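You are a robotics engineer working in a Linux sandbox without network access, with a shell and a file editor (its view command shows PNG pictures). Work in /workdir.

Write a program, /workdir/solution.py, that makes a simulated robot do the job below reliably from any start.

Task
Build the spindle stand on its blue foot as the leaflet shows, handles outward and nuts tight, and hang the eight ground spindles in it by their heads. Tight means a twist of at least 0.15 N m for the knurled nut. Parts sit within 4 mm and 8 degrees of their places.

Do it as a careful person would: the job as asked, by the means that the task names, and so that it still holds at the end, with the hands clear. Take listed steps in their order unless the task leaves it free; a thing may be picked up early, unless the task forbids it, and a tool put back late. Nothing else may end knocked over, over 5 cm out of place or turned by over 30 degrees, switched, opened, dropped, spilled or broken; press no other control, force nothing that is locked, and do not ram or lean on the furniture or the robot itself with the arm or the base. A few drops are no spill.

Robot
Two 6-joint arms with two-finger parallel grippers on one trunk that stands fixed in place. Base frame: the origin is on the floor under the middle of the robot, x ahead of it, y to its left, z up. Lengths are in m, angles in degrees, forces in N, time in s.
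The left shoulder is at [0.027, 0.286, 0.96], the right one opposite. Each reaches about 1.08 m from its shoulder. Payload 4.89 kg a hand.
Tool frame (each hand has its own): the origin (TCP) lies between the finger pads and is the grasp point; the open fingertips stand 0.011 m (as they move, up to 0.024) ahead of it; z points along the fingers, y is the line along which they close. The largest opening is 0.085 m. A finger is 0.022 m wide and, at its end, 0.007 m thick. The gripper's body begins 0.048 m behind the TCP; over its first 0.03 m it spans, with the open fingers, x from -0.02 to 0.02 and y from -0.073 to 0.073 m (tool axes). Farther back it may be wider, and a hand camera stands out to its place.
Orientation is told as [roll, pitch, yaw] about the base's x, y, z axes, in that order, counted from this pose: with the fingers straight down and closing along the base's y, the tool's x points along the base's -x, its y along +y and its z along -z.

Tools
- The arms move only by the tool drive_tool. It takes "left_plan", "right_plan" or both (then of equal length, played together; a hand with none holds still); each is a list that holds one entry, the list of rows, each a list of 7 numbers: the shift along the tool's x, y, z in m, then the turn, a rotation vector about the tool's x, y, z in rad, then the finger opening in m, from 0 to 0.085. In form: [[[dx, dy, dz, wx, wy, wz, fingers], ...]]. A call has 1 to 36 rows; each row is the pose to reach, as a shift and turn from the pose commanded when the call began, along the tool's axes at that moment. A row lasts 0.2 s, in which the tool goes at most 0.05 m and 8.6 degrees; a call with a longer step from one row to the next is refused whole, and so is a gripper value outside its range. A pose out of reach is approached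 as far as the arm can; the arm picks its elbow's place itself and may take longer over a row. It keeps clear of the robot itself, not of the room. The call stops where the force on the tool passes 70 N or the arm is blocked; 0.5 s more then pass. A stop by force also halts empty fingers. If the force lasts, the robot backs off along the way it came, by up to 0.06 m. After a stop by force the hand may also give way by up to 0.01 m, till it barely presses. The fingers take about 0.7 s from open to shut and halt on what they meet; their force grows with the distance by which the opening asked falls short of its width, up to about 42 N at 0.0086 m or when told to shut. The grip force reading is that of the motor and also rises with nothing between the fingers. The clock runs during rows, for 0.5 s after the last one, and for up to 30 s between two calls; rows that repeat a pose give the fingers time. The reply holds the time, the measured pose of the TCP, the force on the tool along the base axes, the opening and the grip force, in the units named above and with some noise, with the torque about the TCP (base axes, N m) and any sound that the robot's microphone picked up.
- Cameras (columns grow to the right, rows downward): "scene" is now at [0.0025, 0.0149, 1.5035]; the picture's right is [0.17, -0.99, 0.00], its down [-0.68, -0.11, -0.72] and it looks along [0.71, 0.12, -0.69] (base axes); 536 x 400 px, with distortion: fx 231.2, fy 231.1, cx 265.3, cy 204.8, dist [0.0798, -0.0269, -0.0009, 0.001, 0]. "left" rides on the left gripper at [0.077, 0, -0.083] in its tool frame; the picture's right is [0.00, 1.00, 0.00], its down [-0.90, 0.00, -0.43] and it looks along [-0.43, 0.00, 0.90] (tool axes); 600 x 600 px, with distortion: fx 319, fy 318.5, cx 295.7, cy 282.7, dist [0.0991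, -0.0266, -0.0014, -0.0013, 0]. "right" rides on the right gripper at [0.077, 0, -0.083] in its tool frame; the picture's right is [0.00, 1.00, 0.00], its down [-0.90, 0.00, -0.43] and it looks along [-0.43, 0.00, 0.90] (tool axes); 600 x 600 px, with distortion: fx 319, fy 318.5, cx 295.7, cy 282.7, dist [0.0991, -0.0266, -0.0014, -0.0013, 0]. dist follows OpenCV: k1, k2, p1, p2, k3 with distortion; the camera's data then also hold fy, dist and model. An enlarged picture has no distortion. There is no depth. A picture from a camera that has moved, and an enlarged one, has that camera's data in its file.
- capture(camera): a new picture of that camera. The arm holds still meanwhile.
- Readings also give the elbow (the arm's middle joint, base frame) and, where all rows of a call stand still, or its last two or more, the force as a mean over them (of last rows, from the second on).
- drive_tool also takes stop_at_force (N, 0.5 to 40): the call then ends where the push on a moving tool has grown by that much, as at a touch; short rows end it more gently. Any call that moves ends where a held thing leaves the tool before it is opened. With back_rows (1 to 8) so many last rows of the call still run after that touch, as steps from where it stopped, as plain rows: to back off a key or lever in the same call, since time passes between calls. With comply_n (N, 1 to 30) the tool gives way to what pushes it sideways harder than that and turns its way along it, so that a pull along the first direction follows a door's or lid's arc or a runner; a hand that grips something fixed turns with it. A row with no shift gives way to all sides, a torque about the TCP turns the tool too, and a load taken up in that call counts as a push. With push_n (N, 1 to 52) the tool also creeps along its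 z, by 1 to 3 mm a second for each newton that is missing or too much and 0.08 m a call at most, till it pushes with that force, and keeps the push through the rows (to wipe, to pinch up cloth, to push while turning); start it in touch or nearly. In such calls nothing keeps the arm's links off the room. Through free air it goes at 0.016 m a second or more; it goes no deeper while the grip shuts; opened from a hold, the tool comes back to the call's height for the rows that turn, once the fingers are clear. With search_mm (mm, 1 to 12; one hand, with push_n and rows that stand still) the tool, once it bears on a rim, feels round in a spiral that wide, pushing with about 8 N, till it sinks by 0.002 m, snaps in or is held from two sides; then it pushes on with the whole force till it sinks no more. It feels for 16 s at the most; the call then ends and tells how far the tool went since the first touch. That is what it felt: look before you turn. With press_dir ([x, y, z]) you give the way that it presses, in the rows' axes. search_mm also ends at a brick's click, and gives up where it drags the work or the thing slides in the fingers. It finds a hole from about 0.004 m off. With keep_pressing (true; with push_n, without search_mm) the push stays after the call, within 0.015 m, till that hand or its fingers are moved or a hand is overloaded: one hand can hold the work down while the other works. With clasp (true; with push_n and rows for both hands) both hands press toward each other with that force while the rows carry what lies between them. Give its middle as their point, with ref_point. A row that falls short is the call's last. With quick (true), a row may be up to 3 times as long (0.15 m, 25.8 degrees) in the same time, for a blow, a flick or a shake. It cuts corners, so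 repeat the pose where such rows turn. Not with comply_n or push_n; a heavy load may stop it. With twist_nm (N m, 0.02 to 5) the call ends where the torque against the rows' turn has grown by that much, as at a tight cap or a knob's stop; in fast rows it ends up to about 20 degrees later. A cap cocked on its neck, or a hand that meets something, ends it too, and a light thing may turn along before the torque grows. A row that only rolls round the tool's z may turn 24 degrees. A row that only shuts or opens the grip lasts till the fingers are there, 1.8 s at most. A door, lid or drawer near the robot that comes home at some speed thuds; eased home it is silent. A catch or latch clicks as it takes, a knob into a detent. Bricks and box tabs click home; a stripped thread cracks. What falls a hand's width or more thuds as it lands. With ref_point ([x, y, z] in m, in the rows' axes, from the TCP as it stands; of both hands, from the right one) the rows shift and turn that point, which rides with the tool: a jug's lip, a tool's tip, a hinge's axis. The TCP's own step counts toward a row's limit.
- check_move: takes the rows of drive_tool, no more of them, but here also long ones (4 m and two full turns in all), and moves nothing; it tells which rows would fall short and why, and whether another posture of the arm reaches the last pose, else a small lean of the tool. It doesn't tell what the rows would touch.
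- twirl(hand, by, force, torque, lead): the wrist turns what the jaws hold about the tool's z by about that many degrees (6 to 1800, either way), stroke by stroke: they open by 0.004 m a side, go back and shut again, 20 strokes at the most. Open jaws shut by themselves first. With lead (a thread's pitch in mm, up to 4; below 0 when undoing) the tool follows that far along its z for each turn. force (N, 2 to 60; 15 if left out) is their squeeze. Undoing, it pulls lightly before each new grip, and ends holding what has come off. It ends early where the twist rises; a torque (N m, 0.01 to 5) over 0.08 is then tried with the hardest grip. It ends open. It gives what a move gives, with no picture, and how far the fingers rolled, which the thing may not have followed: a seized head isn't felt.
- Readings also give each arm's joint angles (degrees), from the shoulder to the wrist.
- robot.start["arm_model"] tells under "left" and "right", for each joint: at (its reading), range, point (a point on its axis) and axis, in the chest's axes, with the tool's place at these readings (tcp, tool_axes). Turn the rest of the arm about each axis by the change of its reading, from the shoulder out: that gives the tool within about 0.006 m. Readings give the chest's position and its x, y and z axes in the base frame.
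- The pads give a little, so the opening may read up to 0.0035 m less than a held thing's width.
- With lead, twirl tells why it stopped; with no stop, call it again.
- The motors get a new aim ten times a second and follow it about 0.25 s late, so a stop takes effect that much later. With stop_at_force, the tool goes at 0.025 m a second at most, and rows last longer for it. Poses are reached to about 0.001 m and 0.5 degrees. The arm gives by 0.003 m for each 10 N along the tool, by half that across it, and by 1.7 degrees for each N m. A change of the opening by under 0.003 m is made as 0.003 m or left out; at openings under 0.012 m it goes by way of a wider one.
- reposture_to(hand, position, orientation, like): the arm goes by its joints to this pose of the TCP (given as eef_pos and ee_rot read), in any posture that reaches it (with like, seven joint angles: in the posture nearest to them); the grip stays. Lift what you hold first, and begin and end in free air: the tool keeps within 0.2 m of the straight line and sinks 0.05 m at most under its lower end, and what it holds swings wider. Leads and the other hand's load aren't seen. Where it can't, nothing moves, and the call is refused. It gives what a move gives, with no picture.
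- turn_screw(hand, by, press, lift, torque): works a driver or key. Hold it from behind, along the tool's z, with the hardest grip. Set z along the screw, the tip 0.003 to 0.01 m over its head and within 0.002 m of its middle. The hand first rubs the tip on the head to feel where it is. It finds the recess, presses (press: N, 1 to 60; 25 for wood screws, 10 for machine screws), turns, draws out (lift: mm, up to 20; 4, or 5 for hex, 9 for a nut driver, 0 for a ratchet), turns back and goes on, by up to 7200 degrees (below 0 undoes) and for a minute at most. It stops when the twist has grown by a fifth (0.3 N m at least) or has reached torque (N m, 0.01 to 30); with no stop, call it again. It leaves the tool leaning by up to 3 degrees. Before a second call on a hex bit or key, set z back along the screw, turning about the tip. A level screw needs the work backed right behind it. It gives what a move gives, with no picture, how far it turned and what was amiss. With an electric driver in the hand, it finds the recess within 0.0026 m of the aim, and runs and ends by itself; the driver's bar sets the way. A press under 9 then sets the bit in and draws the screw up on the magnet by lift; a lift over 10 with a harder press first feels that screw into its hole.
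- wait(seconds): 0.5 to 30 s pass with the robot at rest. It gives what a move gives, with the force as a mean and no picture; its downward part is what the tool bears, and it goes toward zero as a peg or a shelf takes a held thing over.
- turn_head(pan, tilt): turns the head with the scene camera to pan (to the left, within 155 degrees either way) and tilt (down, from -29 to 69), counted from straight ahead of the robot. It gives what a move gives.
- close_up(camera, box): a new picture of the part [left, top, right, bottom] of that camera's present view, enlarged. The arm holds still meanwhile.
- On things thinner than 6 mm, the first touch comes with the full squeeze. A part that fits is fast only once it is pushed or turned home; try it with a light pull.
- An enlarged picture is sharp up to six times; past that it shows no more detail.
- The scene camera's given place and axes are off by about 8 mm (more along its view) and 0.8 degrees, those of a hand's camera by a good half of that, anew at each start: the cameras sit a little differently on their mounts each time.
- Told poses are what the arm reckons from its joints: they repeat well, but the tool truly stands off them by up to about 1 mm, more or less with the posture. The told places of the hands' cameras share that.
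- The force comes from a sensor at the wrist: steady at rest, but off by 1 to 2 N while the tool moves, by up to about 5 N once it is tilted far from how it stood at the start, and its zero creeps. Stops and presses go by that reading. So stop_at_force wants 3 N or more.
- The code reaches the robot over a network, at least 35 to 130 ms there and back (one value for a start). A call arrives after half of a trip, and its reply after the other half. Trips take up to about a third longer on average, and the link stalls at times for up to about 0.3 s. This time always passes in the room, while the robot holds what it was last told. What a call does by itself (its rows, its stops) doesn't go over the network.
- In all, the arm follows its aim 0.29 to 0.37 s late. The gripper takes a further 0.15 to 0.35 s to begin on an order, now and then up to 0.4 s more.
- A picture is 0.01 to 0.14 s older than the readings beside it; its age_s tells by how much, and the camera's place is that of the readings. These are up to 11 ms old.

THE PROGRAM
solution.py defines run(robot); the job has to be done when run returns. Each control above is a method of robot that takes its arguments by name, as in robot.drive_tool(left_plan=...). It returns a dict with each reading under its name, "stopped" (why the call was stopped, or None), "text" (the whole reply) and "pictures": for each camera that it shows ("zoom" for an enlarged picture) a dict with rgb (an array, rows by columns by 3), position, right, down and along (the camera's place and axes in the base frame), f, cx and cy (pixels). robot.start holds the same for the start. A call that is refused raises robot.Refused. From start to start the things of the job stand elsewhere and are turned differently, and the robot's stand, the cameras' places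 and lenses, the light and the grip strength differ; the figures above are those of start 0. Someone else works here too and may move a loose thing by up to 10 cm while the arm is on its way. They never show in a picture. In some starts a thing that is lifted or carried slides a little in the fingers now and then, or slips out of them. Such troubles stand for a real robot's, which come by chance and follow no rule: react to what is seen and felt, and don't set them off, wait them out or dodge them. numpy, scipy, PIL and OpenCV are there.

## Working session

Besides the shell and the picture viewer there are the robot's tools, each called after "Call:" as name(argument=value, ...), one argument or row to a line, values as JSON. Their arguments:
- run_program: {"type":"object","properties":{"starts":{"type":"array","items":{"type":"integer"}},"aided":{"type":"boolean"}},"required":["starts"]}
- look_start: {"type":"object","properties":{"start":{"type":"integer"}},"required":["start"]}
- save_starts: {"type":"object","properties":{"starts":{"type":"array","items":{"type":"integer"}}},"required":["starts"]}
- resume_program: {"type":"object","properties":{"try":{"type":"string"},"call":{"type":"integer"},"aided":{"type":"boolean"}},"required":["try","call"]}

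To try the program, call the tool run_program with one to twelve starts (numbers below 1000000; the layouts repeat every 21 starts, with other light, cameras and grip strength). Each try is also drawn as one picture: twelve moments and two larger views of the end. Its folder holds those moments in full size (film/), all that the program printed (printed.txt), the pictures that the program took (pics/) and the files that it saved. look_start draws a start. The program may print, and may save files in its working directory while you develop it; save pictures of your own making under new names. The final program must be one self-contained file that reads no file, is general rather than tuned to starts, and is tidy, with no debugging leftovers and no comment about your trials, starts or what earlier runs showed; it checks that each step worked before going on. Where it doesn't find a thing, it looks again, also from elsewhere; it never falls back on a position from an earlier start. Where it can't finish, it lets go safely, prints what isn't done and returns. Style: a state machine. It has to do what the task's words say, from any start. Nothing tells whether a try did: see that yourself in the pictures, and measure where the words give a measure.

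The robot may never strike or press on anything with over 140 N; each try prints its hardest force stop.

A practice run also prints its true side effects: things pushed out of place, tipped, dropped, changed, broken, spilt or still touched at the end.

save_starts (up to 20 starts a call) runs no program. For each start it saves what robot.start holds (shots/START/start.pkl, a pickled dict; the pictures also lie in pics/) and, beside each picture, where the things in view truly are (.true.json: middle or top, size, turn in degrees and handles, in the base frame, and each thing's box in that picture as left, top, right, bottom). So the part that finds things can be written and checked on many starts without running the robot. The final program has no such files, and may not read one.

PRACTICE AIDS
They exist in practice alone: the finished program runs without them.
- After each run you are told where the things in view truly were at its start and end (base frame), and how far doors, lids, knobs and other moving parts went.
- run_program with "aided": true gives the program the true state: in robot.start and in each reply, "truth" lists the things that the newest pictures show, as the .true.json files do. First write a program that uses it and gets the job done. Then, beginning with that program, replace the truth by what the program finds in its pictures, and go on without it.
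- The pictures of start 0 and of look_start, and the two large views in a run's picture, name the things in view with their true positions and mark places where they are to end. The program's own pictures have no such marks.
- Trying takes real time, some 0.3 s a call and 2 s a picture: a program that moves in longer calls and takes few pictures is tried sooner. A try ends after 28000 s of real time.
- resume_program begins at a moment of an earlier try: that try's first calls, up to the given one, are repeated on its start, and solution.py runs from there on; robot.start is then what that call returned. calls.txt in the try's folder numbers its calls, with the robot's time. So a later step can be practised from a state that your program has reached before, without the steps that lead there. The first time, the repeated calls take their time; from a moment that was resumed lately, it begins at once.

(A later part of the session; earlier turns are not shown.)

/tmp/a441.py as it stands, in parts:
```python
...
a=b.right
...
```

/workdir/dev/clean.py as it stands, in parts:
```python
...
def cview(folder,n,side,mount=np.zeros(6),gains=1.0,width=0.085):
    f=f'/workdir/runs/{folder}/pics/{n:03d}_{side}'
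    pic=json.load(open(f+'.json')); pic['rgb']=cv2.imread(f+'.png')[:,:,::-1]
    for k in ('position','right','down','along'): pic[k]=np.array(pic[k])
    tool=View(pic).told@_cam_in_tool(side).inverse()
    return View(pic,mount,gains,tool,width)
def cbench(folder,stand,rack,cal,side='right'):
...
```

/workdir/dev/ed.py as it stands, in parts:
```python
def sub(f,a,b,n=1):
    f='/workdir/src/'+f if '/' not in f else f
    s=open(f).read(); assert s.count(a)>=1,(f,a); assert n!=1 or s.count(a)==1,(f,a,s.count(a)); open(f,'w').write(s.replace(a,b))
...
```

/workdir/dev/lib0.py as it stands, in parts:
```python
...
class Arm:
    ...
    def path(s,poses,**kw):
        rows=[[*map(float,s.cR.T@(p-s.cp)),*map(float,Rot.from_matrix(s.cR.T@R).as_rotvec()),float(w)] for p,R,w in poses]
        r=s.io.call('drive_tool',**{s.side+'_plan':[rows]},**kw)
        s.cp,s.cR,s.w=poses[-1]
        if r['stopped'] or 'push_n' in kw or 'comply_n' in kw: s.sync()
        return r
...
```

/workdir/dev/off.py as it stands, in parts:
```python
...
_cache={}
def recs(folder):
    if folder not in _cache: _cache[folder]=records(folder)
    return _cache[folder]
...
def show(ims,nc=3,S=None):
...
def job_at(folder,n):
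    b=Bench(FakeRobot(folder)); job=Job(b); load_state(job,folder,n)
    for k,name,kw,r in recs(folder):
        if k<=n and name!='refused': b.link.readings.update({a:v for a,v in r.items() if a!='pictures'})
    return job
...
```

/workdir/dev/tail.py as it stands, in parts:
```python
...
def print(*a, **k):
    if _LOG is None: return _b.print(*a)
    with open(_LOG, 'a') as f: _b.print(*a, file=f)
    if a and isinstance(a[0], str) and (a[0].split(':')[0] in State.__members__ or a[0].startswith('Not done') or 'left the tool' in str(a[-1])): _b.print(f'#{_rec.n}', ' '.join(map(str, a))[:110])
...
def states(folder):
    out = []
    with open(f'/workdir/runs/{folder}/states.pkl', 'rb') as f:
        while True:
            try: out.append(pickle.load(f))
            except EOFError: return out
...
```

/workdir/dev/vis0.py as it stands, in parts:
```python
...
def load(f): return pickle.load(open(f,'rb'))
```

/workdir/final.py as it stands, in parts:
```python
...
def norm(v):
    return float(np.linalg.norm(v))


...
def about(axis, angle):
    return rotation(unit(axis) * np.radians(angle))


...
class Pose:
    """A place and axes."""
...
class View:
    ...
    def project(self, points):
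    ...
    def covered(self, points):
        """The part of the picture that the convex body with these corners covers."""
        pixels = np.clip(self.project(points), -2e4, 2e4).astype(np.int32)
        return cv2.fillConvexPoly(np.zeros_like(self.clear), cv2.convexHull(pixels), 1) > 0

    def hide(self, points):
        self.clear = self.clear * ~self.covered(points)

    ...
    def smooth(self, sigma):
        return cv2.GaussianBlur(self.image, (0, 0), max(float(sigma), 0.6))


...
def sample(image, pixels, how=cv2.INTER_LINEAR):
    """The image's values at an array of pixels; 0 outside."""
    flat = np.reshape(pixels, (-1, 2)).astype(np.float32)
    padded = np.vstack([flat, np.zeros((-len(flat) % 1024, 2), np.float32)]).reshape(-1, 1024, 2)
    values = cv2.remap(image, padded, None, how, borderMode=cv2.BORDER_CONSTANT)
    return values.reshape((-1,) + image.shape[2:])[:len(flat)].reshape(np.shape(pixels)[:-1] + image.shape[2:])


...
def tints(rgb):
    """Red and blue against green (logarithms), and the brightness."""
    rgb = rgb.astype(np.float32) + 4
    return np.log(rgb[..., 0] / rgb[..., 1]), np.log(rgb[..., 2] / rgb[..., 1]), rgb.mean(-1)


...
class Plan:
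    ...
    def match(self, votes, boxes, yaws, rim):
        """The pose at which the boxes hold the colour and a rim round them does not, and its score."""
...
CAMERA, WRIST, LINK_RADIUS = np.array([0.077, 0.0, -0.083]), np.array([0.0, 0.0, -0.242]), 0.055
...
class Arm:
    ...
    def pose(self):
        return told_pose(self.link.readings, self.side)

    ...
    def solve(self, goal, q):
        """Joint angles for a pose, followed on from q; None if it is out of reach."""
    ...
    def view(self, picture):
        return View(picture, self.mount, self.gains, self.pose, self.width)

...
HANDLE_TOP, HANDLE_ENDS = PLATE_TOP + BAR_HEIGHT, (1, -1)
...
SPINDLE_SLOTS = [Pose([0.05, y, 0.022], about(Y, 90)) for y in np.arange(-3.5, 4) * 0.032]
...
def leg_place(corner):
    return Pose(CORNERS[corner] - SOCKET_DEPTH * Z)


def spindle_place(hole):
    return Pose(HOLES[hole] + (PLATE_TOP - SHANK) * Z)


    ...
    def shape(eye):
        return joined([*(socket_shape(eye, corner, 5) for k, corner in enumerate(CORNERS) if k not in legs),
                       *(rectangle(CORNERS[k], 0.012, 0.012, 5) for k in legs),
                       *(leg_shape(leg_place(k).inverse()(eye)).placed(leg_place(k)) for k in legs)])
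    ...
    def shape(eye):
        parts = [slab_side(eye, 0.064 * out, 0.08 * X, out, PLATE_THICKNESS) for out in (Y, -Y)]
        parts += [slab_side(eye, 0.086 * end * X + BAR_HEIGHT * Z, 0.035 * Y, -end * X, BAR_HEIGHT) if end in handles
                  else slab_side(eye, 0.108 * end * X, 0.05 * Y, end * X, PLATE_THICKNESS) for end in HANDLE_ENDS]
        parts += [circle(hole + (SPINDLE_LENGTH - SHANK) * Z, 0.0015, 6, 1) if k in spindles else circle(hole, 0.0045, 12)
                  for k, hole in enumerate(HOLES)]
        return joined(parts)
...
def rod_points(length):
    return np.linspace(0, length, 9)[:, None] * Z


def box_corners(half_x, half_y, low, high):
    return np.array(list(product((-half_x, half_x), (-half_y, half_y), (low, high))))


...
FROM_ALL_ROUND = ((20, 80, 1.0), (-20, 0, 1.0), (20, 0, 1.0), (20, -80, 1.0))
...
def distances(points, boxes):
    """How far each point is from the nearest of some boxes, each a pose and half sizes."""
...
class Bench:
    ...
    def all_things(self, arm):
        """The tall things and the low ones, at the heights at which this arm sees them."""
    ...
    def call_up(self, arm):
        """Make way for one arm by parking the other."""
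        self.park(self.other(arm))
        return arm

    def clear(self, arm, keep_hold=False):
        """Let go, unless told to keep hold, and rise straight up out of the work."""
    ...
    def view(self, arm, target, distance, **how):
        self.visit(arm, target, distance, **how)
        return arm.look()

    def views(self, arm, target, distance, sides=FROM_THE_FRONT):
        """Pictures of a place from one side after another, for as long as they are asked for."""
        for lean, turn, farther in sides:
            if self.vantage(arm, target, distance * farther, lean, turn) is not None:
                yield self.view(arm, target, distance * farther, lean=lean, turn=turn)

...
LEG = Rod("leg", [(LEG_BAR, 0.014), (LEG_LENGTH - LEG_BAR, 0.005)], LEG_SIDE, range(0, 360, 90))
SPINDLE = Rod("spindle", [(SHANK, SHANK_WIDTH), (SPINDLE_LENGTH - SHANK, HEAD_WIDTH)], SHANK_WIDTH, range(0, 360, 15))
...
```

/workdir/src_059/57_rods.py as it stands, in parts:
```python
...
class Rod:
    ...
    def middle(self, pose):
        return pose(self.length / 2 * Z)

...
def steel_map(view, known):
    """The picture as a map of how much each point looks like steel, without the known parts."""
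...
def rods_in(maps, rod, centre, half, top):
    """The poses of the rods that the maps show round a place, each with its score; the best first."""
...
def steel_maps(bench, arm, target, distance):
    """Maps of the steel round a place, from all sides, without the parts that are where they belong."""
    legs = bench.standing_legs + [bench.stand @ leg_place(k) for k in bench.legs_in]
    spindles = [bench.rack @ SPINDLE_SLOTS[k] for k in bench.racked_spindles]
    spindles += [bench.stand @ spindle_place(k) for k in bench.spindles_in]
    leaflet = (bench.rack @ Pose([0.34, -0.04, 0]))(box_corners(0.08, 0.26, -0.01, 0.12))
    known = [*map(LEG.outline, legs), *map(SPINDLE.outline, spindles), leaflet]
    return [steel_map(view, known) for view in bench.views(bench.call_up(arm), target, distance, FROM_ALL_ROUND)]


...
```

```bash
cd /workdir && cat > /tmp/b441.py <<'E'
import sys
sys.argv=['x']; __name__='x'
exec(open('/tmp/a441.py').read())
ims=[]
for n in (962,965,971):
    v=cview(F,n,'right',a.mount,a.gains)
    red,blue,third=tints(v.smooth(0.8))
    u=v.project(np.array([0.788,-0.08,0.754])).astype(int)
    sl=np.s_[max(0,u[1]-110):u[1]+110,max(0,u[0]-110):u[0]+110]
    ims+=[np.clip(v.image*1.5,0,255)[sl][::-1,::-1],cv2.applyColorMap(np.clip((blue+0.8)/1.0*255,0,255).astype(np.uint8),cv2.COLORMAP_TURBO)[sl][::-1,::-1,::-1],cv2.applyColorMap(np.clip((red+0.2)/0.8*255,0,255).astype(np.uint8),cv2.COLORMAP_TURBO)[sl][::-1,::-1,::-1]]
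    for y in (-0.14,-0.12,-0.1,-0.08,-0.06,-0.025):
        p=v.project(np.array([[0.788-0.035*(y+0.08)+dx,y,0.754] for dx in (-0.012,-0.006,-0.002,0,0.002,0.006,0.012)]))
        print(n,y,sample(blue,p).round(2),sample(red,p).round(2))
show(ims,3,500)
E
python3 /tmp/b441.py | tail -18
```

```text
962 -0.14 [-0.41 -0.51 -0.18 -0.16 -0.3  -0.49 -0.44] [0.22 0.23 0.04 0.03 0.12 0.25 0.26]
962 -0.12 [-0.4  -0.49 -0.2  -0.15 -0.26 -0.48 -0.45] [0.21 0.22 0.06 0.04 0.12 0.25 0.26]
962 -0.1 [-0.38 -0.54 -0.2  -0.15 -0.25 -0.47 -0.44] [0.21 0.22 0.06 0.03 0.11 0.25 0.25]
962 -0.08 [-0.36 -0.48 -0.22 -0.14 -0.21 -0.44 -0.4 ] [0.2  0.25 0.08 0.04 0.1  0.24 0.25]
962 -0.06 [-0.38 -0.29 -0.12 -0.12 -0.2  -0.43 -0.43] [ 0.19  0.13 -0.    0.01  0.06  0.22  0.25]
962 -0.025 [-0.18 -0.08 -0.09 -0.08 -0.06 -0.14 -0.19] [ 0.02 -0.01 -0.01 -0.02 -0.03 -0.    0.02]
965 -0.14 [-0.42 -0.42 -0.35 -0.16 -0.22 -0.47 -0.45] [0.18 0.22 0.17 0.04 0.11 0.26 0.27]
965 -0.12 [-0.41 -0.42 -0.33 -0.16 -0.21 -0.53 -0.48] [0.19 0.21 0.15 0.03 0.07 0.26 0.28]
965 -0.1 [-0.39 -0.4  -0.34 -0.17 -0.18 -0.52 -0.48] [0.19 0.2  0.15 0.04 0.07 0.27 0.27]
965 -0.08 [-0.4  -0.4  -0.33 -0.15 -0.18 -0.49 -0.44] [0.19 0.19 0.14 0.03 0.06 0.27 0.25]
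965 -0.06 [-0.48 -0.44 -0.09 -0.1  -0.15 -0.49 -0.44] [0.21 0.21 0.03 0.   0.03 0.24 0.26]
965 -0.025 [-0.2  -0.1  -0.07 -0.11 -0.1  -0.19 -0.21] [ 0.03 -0.   -0.01 -0.02 -0.02  0.03  0.04]
971 -0.14 [-0.4  -0.39 -0.33 -0.2  -0.17 -0.46 -0.42] [0.17 0.2  0.17 0.08 0.06 0.25 0.26]
971 -0.12 [-0.38 -0.38 -0.33 -0.21 -0.15 -0.46 -0.42] [0.16 0.19 0.17 0.08 0.05 0.25 0.26]
971 -0.1 [-0.46 -0.36 -0.34 -0.23 -0.2  -0.47 -0.41] [0.31 0.18 0.18 0.1  0.08 0.26 0.24]
971 -0.08 [-0.37 -0.38 -0.34 -0.24 -0.18 -0.46 -0.39] [0.17 0.17 0.18 0.11 0.06 0.23 0.23]
971 -0.06 [-0.42 -0.45 -0.04 -0.08 -0.12 -0.44 -0.4 ] [ 0.2   0.19 -0.   -0.01  0.01  0.23  0.24]
971 -0.025 [-0.19 -0.16 -0.02 -0.06 -0.09 -0.18 -0.2 ] [ 0.03  0.01 -0.03 -0.01 -0.01  0.02  0.03]
```

View /workdir/pics/m.png

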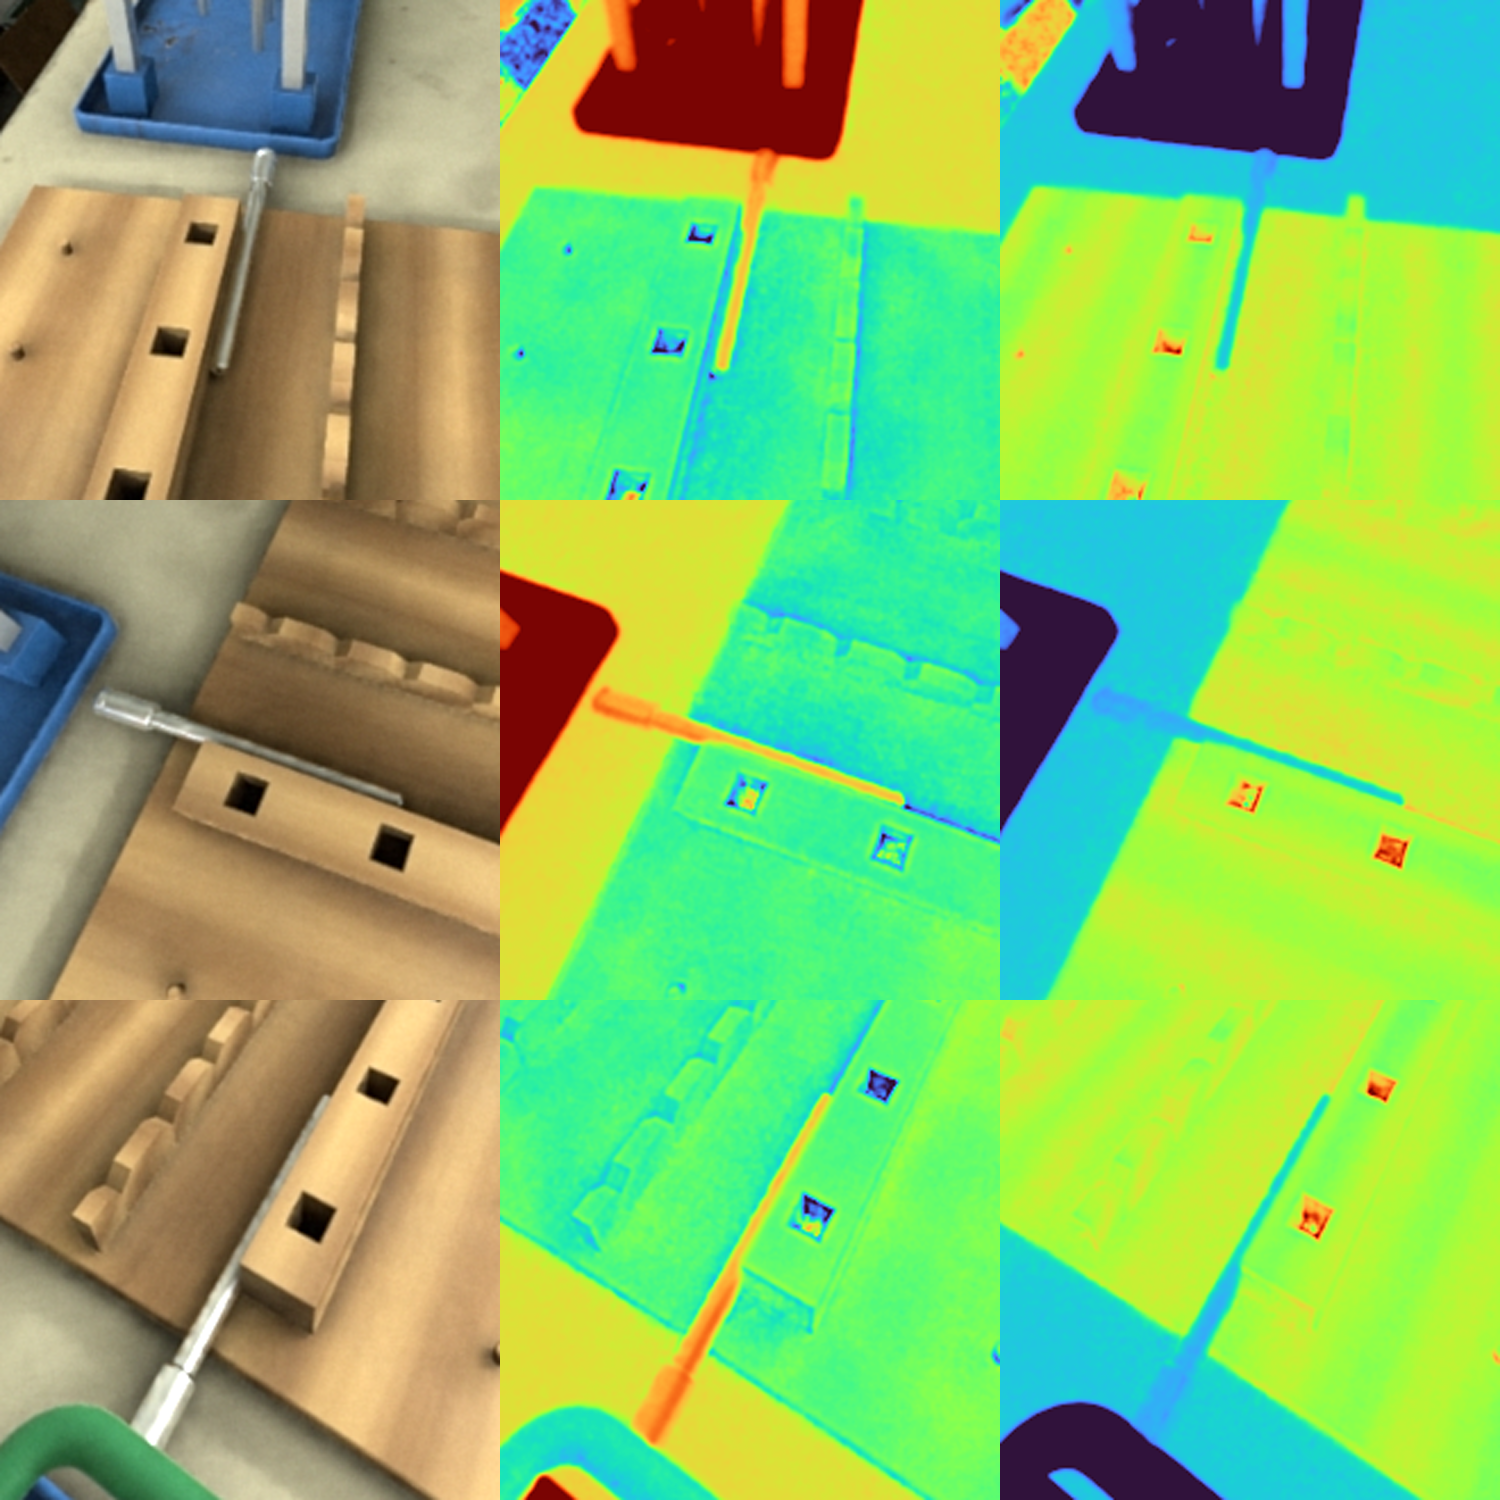

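```bash
cd /workdir && cat dev/drops.py; cat dev/r4.py | head -50; grep -n "steel_map" src/*.py
```

```text
import re,ast,glob
def drops(run='028'):
    out=[]
    for f in sorted(glob.glob(f'/workdir/runs/{run}_start*/log.txt')):
        folder=f.split('/')[-2]; wide=[]; cur=None; inj=None
        for l in open(f):
            m=re.match(r'#(\d+) (.*)',l)
            if not m: continue
            n,t=int(m[1]),m[2]
            if t.startswith('ARMED'): inj=None
            elif t.startswith('INJECTED'): inj=t[9:]
            elif t.startswith('SURVEY'): wide=[]; kind=t.split()[1]
            elif t.startswith('  wide'): wide.append(n)
            elif t.startswith('DROPPED'): cur=dict(folder=folder,kind=kind,wide=list(wide),close=[],truth=ast.literal_eval(t[8:]),inj=inj); out.append(cur)
            elif t.startswith('  close'): cur['close'].append(n)
    return out
exec(open('dev/off.py').read()); note=lambda *a:None
for f in ('025_start42','025_start44','025_start46','025_start50','025_start53','024_start36'):
    sts=states(f); ks=[k for k,d in sts if d['job']['state'][1]=='FETCH_SPINDLE']
    for k0 in ks[:1]+ks[-4::3]:
        n=[k for k,name,kw,r in recs(f) if name=='capture' and kw['camera']=='right' and k>k0][0]
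        b=job_at(f,n).bench; v=seen(f,n); b.follow_rack(v)
        steel, slides = steel_map(v, []), np.outer(np.arange(-0.006, 0.007, 0.002), Z)
        print(f,n,np.round([silhouette([steel], SPINDLE.marks, (b.rack @ slot)(slides), (b.rack @ slot)(slides + Z)).max() for slot in SPINDLE_SLOTS],2))
src/57_rods.py:36:def steel_map(view, known):
src/57_rods.py:100:def steel_maps(bench, arm, target, distance):
src/57_rods.py:107:    return [steel_map(view, known) for view in bench.views(bench.call_up(arm), target, distance, FROM_ALL_ROUND)]
src/57_rods.py:112:    found = rods_in(steel_maps(bench, arm, target, distance), rod, target, half, arm.top)
src/70_spindles.py:25:            steel, beds = steel_map(view, []), [bench.rack @ slot for slot in SPINDLE_SLOTS]
```

```bash
cd /workdir && grep -n "def viewpoint" -A12 src/*.py | cut -c1-170; grep -n "^def \|^class " src/20_view.py | tail -22; head -12 src/10_base.py; sed -n 12,30p src/10_base.py
```

```text
src/30_arm.py:268:def viewpoint(target, distance, axes, slant=12):
src/30_arm.py-269-    """The tool's pose from which its camera sees a target, `slant` off the fingers' direction."""
src/30_arm.py-270-    return Pose(target - axes @ (distance * about(Y, -slant) @ Z + CAMERA), axes)
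src/30_arm.py-271-
144:def bar_outline(eye, half, low, high, count):
153:def contrast(before, after, sign, brightness):
159:class Trace:
193:def robust_solve(misses, x, spread):
211:def leeway(x=0.0, y=0.0, z=0.0, roll=0.0, pitch=0.0, yaw=0.0):
216:def displaced(pose, x):
220:def seen_from(view, shape, pose):
224:def agreement(views, shape, pose, within=0.0005):
235:def refine(views, shape, pose, spread, reaches=(0.002, 0.0012, 0.0008)):
247:def scan(views, shape, pose, reach, turn=0.0, depth=0.0, step=0.0015, axes=(X, Y, Z)):
277:def all_directions(count):
284:def touching_planes(view, patch):
295:def fit_between(planes, reaches, tolerance):
307:def fit_patches(views, patches, corners):
328:def tints(rgb):
334:def is_blue(rgb):
339:def is_green(rgb):
344:def is_yellow(rgb):
349:def is_brass(rgb):
354:def is_wood(rgb):
359:def patch_of(view, test, bridge=1, near=None):
368:class Plan:
"""Builds the spindle stand on its blue foot and hangs the eight spindles in it.

A state machine (class Job) takes the leaflet's steps in order: foot, legs, plate,
handles, nuts, spindles.  Parts are found by colour and shape, and then measured by
fitting their edges in the pictures of the hand cameras, which calibrate themselves
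on the foot first.  Lengths are in m, angles in degrees, unless said otherwise.
"""
from copy import copy
from enum import Enum, auto
from itertools import islice, product

import cv2
import cv2
import numpy as np
from scipy.ndimage import gaussian_filter1d
from scipy.spatial.distance import cdist
from scipy.spatial.transform import Rotation

# ---------------------------------------------------------------- geometry

X, Y, Z = np.eye(3)
FINGERS_DOWN = np.diag([-1.0, 1.0, -1.0])


def unit(v):
    v = np.asarray(v, float)
    return v / (np.linalg.norm(v, axis=-1, keepdims=True) + 1e-12)


def norm(v):
    return float(np.linalg.norm(v))
```

```bash
cd /workdir && cat > dev/rodreg.py <<'E'
"""regression of the rod search on logged runs: python3 dev/rodreg.py part parts out"""
exec(open('/workdir/dev/clean.py').read()); import re
note=lambda *a:None
def searches():
    out=[]
    for f in sorted(glob.glob('/workdir/runs/*/log.txt')):
        folder=f.split('/')[-2]; last=0
        hits=[(int(m[1]),m[2]) for m in (re.match(r'#(\d+) (legs|spindles) \[',l) for l in open(f)) if m]
        if not hits or not os.path.exists(f'/workdir/runs/{folder}/states.pkl'): continue
        R=recs(folder); st=[k for k,d in states(folder)]
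        for n,kind in hits:
            lo=max([last]+[k for k in st if k<n]); last=n
            caps=[(k,kw['camera'],r) for k,name,kw,r in R if name=='capture' and lo<k<=n][-4:]
            if not caps: continue
            caps=[c for c in caps if c[1]==caps[-1][1]]
            tr=[t for k,c,r in caps for t in r.get('truth') or [] if kind[:-1] in t['name'] and t['tilt']>20]
            out.append(dict(folder=folder,n=n,kind=kind,caps=[c[0] for c in caps],side=caps[-1][1],truth=tr,aided=any('truth' in r for k,c,r in caps)))
        _cache.clear()
    return out
def known_of(b):
    legs = b.standing_legs + [b.stand @ leg_place(k) for k in b.legs_in]
    sp=[b.rack @ SPINDLE_SLOTS[k] for k in b.racked_spindles]+[b.stand @ spindle_place(k) for k in b.spindles_in]
    return [*map(LEG.outline, legs), *map(SPINDLE.outline, sp)]
def aim(vs):
    A=np.zeros((3,3)); y=np.zeros(3)
    for v in vs:
        d=v.tool.R@about(Y,-12)@Z; M=np.eye(3)-np.outer(d,d); A+=M; y+=M@v.tool(CAMERA)
    t=np.linalg.solve(A+1e-9*np.eye(3),y); return t,min(norm(t-v.pose.p) for v in vs)
if __name__=='__main__':
    S=searches(); pickle.dump(S,open('/tmp/searches.pkl','wb')); print(len(S),sum(s['aided'] for s in S),sum(bool(s['truth']) for s in S))
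E
time python3 dev/rodreg.py; python3 - <<'E'
import pickle,collections
S=pickle.load(open('/tmp/searches.pkl','rb'))
print(collections.Counter((s['folder'],s['kind'],s['aided']) for s in S))
print([s for s in S if s['truth']][0])
E
```

```text
513 387 250
Counter({('029_start66', 'legs', True): 59, ('029_start72', 'legs', True): 36, ('044_start334', 'legs', True): 27, ('028_start7', 'legs', True): 22, ('029_start63', 'legs', True): 18, ('039_start143', 'spindles', False): 18, ('023_start5', 'legs', True): 16, ('029_start65', 'spindles', True): 14, ('040_start221', 'spindles', False): 14, ('023_start3', 'legs', True): 13, ('024_start28', 'legs', True): 13, ('029_start69', 'legs', True): 13, ('029_start74', 'spindles', True): 13, ('040_start206', 'spindles', False): 10, ('029_start64', 'legs', True): 8, ('029_start68', 'legs', True): 8, ('035_start116', 'legs', True): 8, ('040_start207', 'spindles', False): 8, ('040_start210', 'spindles', False): 8, ('040_start212', 'spindles', False): 8, ('040_start213', 'spindles', False): 8, ('058_start437', 'legs', True): 8, ('029_start68', 'spindles', True): 6, ('034_start72', 'legs', True): 6, ('040_start215', 'spindles', False): 6, ('039_start140', 'spindles', False): 4, ('040_start211', 'spindles', False): 4, ('044_start329', 'spindles', True): 4, ('024_start37', 'legs', True): 3, ('025_start58', 'legs', True): 3, ('025_start46', 'legs', True): 2, ('028_start9', 'legs', True): 2, ('029_start71', 'spindles', True): 2, ('035_start112', 'legs', True): 2, ('039_start127', 'legs', False): 2, ('039_start127', 'spindles', False): 2, ('044_start328', 'spindles', True): 2, ('048_start354', 'legs', True): 2, ('023_start10', 'legs', True): 1, ('023_start4', 'legs', True): 1, ('023_start6', 'legs', True): 1, ('023_start7', 'legs', True): 1,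 ('023_start8', 'legs', True): 1, ('023_start9', 'legs', True): 1, ('024_start30', 'legs', True): 1, ('024_start31', 'legs', True): 1, ('024_start33', 'legs', True): 1, ('024_start34', 'legs', True): 1, ('024_start35', 'legs', True): 1, ('024_start36', 'legs', True): 1, ('024_start38', 'legs', True): 1, ('024_start39', 'legs', True): 1, ('024_start40', 'legs', True): 1, ('025_start42', 'legs', True): 1, ('025_start43', 'legs', True): 1, ('025_start44', 'legs', True): 1, ('025_start45', 'legs', True): 1, ('025_start47', 'legs', True): 1, ('025_start48', 'legs', True): 1, ('025_start49', 'legs', True): 1, ('025_start50', 'legs', True): 1, ('025_start51', 'legs', True): 1, ('025_start53', 'legs', True): 1, ('028_start1', 'legs', True): 1, ('028_start10', 'legs', True): 1, ('028_start11', 'legs', True): 1, ('028_start2', 'legs', True): 1, ('028_start3', 'legs', True): 1, ('028_start45', 'legs', True): 1, ('028_start5', 'legs', True): 1, ('028_start50', 'legs', True): 1, ('028_start6', 'legs', True): 1, ('028_start8', 'legs', True): 1, ('029_start65', 'legs', True): 1, ('029_start67', 'legs', True): 1, ('029_start70', 'legs', True): 1, ('029_start71', 'legs', True): 1, ('029_start73', 'legs', True): 1, ('029_start74', 'legs', True): 1, ('030_start100', 'legs', False): 1, ('030_start101', 'legs', False): 1, ('030_start102', 'legs', False): 1, ('030_start103', 'legs', False): 1, ('030_start104', 'legs', False): 1, ('030_start105', 'legs', False): 1, ('030_start106', 'legs', False): 1, ('030_start107', 'legs', False): 1, ('030_start108', 'legs', False): 1, ('030_start109', 'legs', False): 1, ('030_start110', 'legs', False): 1, ('030_start111', 'legs', False): 1, ('035_start113', 'legs', True): 1, ('035_start114', 'legs', True): 1, ('035_start115', 'legs', True): 1, ('035_start117',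 'legs', True): 1, ('035_start118', 'legs', True): 1, ('035_start119', 'legs', True): 1, ('035_start120', 'legs', True): 1, ('035_start121', 'legs', True): 1, ('035_start122', 'legs', True): 1, ('035_start123', 'legs', True): 1, ('039_start131', 'legs', False): 1, ('039_start132', 'legs', False): 1, ('039_start134', 'legs', False): 1, ('039_start136', 'legs', False): 1, ('039_start137', 'legs', False): 1, ('039_start138', 'legs', False): 1, ('039_start139', 'legs', False): 1, ('039_start140', 'legs', False): 1, ('039_start141', 'legs', False): 1, ('039_start143', 'legs', False): 1, ('039_start144', 'legs', False): 1, ('040_start1000', 'legs', False): 1, ('040_start1001', 'legs', False): 1, ('040_start1002', 'legs', False): 1, ('040_start206', 'legs', False): 1, ('040_start207', 'legs', False): 1, ('040_start210', 'legs', False): 1, ('040_start211', 'legs', False): 1, ('040_start212', 'legs', False): 1, ('040_start213', 'legs', False): 1, ('040_start215', 'legs', False): 1, ('040_start221', 'legs', False): 1, ('044_start327', 'legs', True): 1, ('044_start328', 'legs', True): 1, ('044_start329', 'legs', True): 1, ('044_start330', 'legs', True): 1, ('044_start331', 'legs', True): 1, ('044_start332', 'legs', True): 1, ('044_start333', 'legs', True): 1, ('044_start335', 'legs', True): 1, ('044_start336', 'legs', True): 1, ('044_start337', 'legs', True): 1, ('044_start338', 'legs', True): 1, ('048_start355', 'legs', True): 1, ('052_start117', 'legs', True): 1, ('052_start136', 'legs', True): 1, ('052_start140', 'legs', True): 1, ('052_start392', 'legs', True): 1, ('057_start432', 'legs', True): 1, ('058_start392', 'legs', True): 1, ('058_start411', 'legs', True): 1, ('058_start420', 'legs', True): 1, ('058_start423', 'legs', True): 1, ('058_start426', 'legs', True): 1, ('058_start428',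 'legs', True): 1, ('058_start430', 'legs', True): 1, ('058_start432', 'legs', True): 1, ('058_start434', 'legs', True): 1})
{'folder': '024_start28', 'n': 202, 'kind': 'legs', 'caps': [202], 'side': 'left', 'truth': [{'name': 'stand leg', 'centre': [-0.366, 0.333, 0.006], 'size': [0.012, 0.012, 0.16], 'yaw': 2.0, 'tilt': 90, 'foot_top_z': [0.0, 0.012]}], 'aided': True}
real	0m7.970s
user	0m6.250s
sys	0m0.200s
```

```bash
cd /workdir && cat > /tmp/leaf.py <<'E'
exec(open('/workdir/dev/clean.py').read()); import re
note=lambda *a:None
L=pickle.load(open('/tmp/layouts.pkl','rb')); ims=[]
for lay in sorted(L):
    f=L[lay] if isinstance(L[lay],str) else L[lay][0]
    try:
        n=[k for k,name,kw,r in recs(f) if name=='capture' and kw['camera']=='right'][0]
        b=job_at(f,150).bench; v=view(f,n,b.right.mount); v.image*=b.right.gains
        g=np.stack(np.meshgrid(np.arange(0.36,0.1,-0.002),np.arange(0.26,-0.34,-0.002),indexing='ij'),-1)
        P=b.rack(np.concatenate([g,np.full(g.shape[:2]+(1,),-0.009)],-1))
        im=np.clip(sample(v.image,v.project(P))*1.2,0,255).astype(np.uint8).copy()
        for x,c in ((0.26,(255,0,0)),(0.225,(0,255,0))): im[int(round((0.36-x)/0.002)),::2]=c
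        cv2.putText(im,f'{lay} {b.rack.yaw:.0f}',(4,122),0,0.5,(255,255,255),1); ims.append(im)
    except Exception as e: print(lay,f,e)
    _cache.clear()
while len(ims)%4: ims.append(np.zeros_like(ims[0]))
cv2.imwrite('pics/m.png',cv2.resize(np.vstack([np.hstack(ims[i:i+4]) for i in range(0,len(ims),4)])[:,:,::-1],None,fx=1.4,fy=1.4))
E
python3 /tmp/leaf.py
```

```text
(no output)
```

View /workdir/pics/m.png

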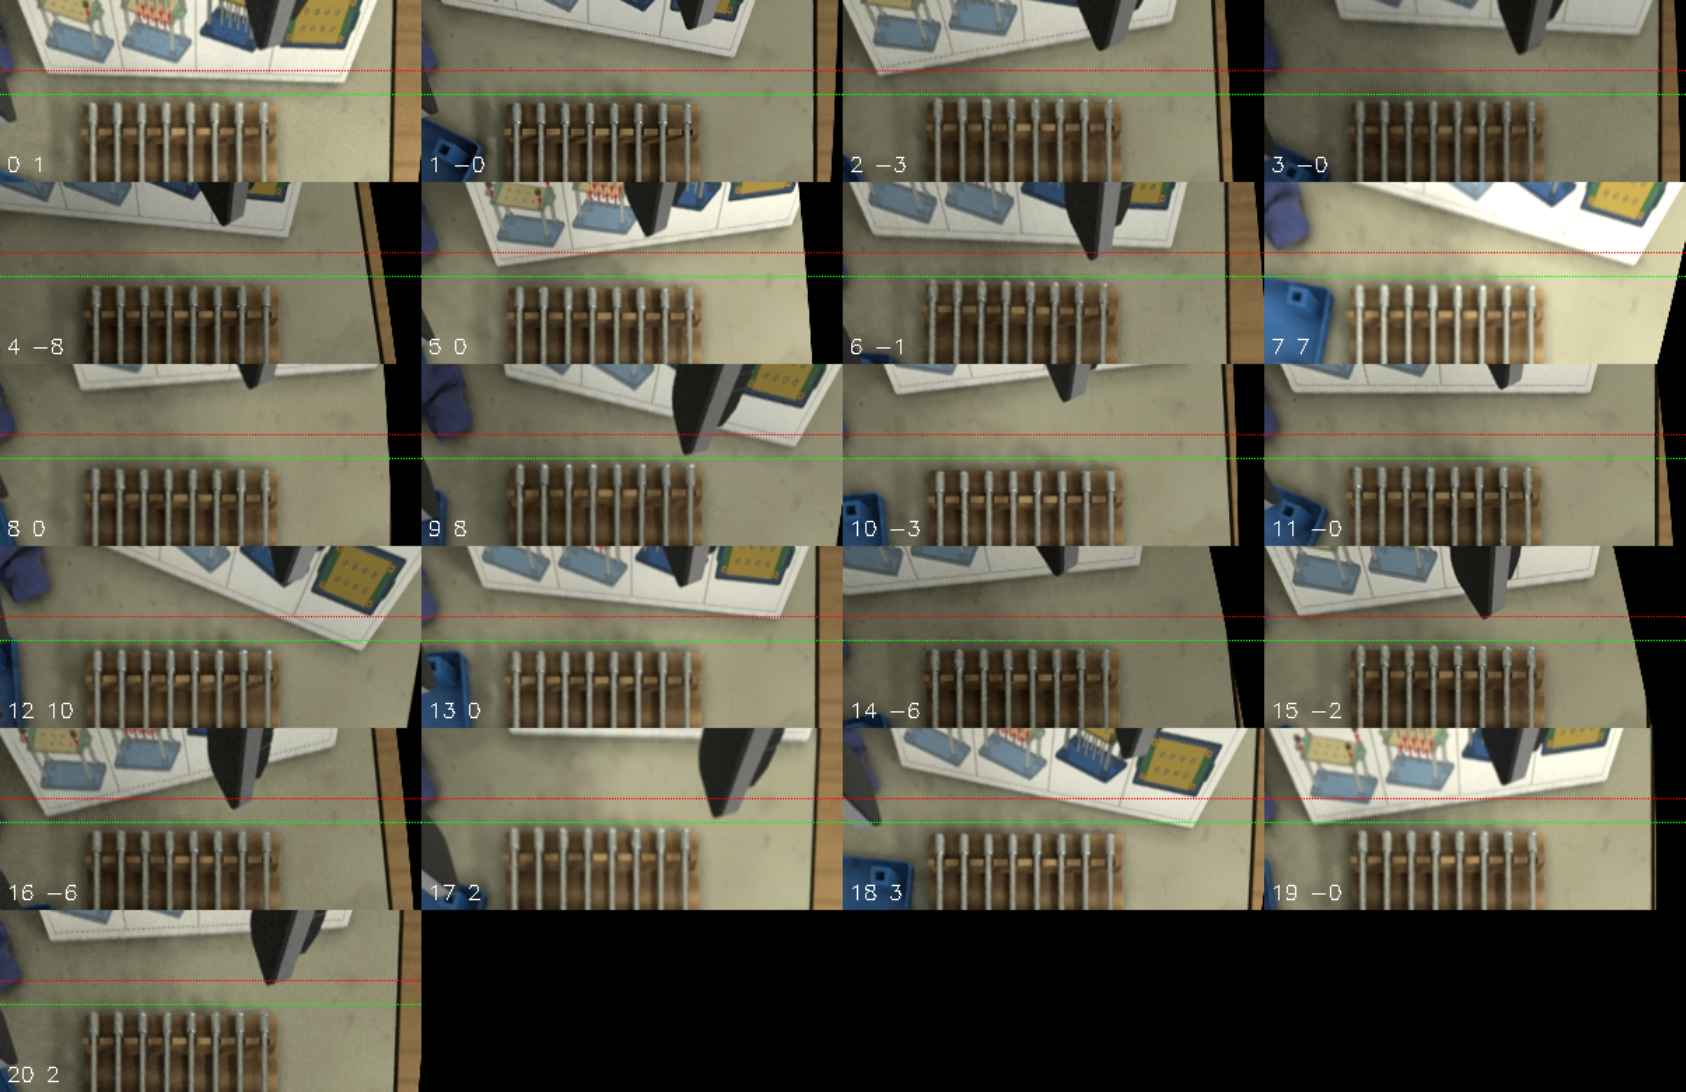

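```bash
cd /workdir && python3 - <<'E'
exec(open('dev/ed.py').read())
sub('57_rods.py','''def steel_map(view, known):
    """The picture as a map of how much each point looks like steel, without the known parts."""
    view = copy(view)
    red, blue, _ = tints(view.smooth(0.8))
    steel = np.clip((blue + 0.19) / 0.06, 0, 1) * (blue < 0.25) * (np.abs(red) < 0.17)
    steel = cv2.morphologyEx(steel, cv2.MORPH_OPEN, np.ones((3, 3))) - cv2.morphologyEx(steel, cv2.MORPH_OPEN, np.ones((41, 41)))
    view.image = cv2.GaussianBlur(steel, (0, 0), 0.8)
    for corners in known:
        view.hide(corners)
    return view
''','''def steel_map(view, rack, known=()):
    """The picture as a map of how much each point looks like steel, without the leaflet and the known parts."""
    def opened(image, size):
        return cv2.morphologyEx(image, cv2.MORPH_OPEN, np.ones((size, size)))

    view = copy(view)
    red, blue, _ = tints(view.smooth(0.8))
    # Steel mirrors what it lies on, so amid wood a browner tint will do.
    least = np.clip(opened(blue, 21) + 0.15, -0.3, -0.19)
    steel = opened(np.clip((blue - least) / 0.06, 0, 1) * (blue < 0.25) * (np.abs(red) < 0.17), 3)
    # The leaflet is as pale as steel: a patch that lies mostly in its place counts as part of it.
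    leaflet = (rack @ Pose([0.34, -0.04, 0]))(box_corners(0.08, 0.26, -0.01, 0.12))
    _, patches = cv2.connectedComponents((steel > 0.5).astype(np.uint8))
    inside = np.bincount(patches.ravel(), view.covered(leaflet).ravel() - 0.5)
    paper = cv2.dilate(((inside > 0)[patches] & (patches > 0)).astype(np.uint8), np.ones((3, 3)))
    view.image = cv2.GaussianBlur((steel - opened(steel, 41)) * (1 - paper), (0, 0), 0.8)
    for corners in [*known, leaflet]:
        view.hide(corners)
    return view
''')
sub('57_rods.py','''    leaflet = (bench.rack @ Pose([0.34, -0.04, 0]))(box_corners(0.08, 0.26, -0.01, 0.12))
    known = [*map(LEG.outline, legs), *map(SPINDLE.outline, spindles), leaflet]
    return [steel_map(view, known) for view in bench.views(bench.call_up(arm), target, distance, FROM_ALL_ROUND)]''',
'''    known = [*map(LEG.outline, legs), *map(SPINDLE.outline, spindles)]
    return [steel_map(view, bench.rack, known) for view in bench.views(bench.call_up(arm), target, distance, FROM_ALL_ROUND)]''')
sub('70_spindles.py','steel_map(view, [])','steel_map(view, bench.rack)')
E
cat > /tmp/c441.py <<'E'
exec(open('/workdir/dev/rodreg.py').read().split("if __name__")[0])
F='059_start441'
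b=cbench(F,Pose([0.745,0.128,0.772],about(Z,-90)),Pose([0.7725,-0.184,0.75],about(Z,1)),[69,73,77,81,85,89])
b.legs_in=[0,1,2,3]; b.plate_on=True; b.handles_on=list(HANDLE_ENDS); b.nuts_on=[0,1,2,3]; b.spindles_in=list(range(7)); b.racked_spindles=[]
a=b.right; ims=[]
for ns in ([962,965,968,971],[1057,1060,1063,1066],[1159,1162,1165,1168],[1328,1331,1334,1337],[974,977,980,983]):
    m=[steel_map(cview(F,n,'right',a.mount,a.gains),b.rack,known_of(b)) for n in ns]
    found=rods_in(m,SPINDLE,b.rack([0.04,0.04,0]),0.24,a.top)
    for p,s in found[:3]: print('   ',SPINDLE.middle(p),p.R[:,2],round(s,2), 'rest',distances(p(rod_points(0.14)), b.all_things(a)).min())
    print()
    if ns[0] in (962,974):
        for v in m: ims.append((v.image*255*v.clear+40*(1-v.clear))[::-1,::-1])
show(ims,4,420)
E
python3 /tmp/c441.py
```

```text
cal [ 0.0016 -0.0021  0.0027 -0.003  -0.      0.0031] [0.9534 1.     1.0568] [0.7436 0.1286 0.7735] -89.73823398352246 0.0002867741233435385
    [ 0.7873 -0.0786  0.7549] [-0.0409  0.9986  0.0326] 0.63 rest 0.0016024315279951212
    [ 1.0233 -0.1892  0.7418] [-0.0439 -0.9982  0.0411] 0.58 rest 0.0
    [ 1.0253 -0.1346  0.74  ] [-0.0008 -1.      0.0003] 0.57 rest 0.0

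    [ 0.7875 -0.0786  0.7554] [-0.0439  0.9989  0.0168] 0.64 rest 0.0017878544666918433
    [ 1.0243 -0.1924  0.7411] [-0.0003 -1.      0.0049] 0.57 rest 0.0
    [ 1.0241 -0.1406  0.7413] [-0.0163 -0.9997  0.0208] 0.55 rest 0.0

    [ 0.7873 -0.0787  0.7553] [-0.0427  0.9988  0.025 ] 0.63 rest 0.0016413326547530943
    [ 1.0238 -0.1905  0.7415] [-0.0083 -0.9999  0.0137] 0.58 rest 0.0
    [ 1.0259 -0.1219  0.7393] [-0.0257 -0.999   0.0356] 0.55 rest 0.0

    [ 0.7871 -0.0788  0.755 ] [-0.0422  0.9985  0.0344] 0.63 rest 0.0014706263828594551
    [ 1.0256 -0.1978  0.74  ] [ 0.0113 -0.9999 -0.0113] 0.42 rest 0.0
    [ 1.0204 -0.1377  0.7444] [-0.0677 -0.9955  0.0664] 0.4 rest 0.0
```

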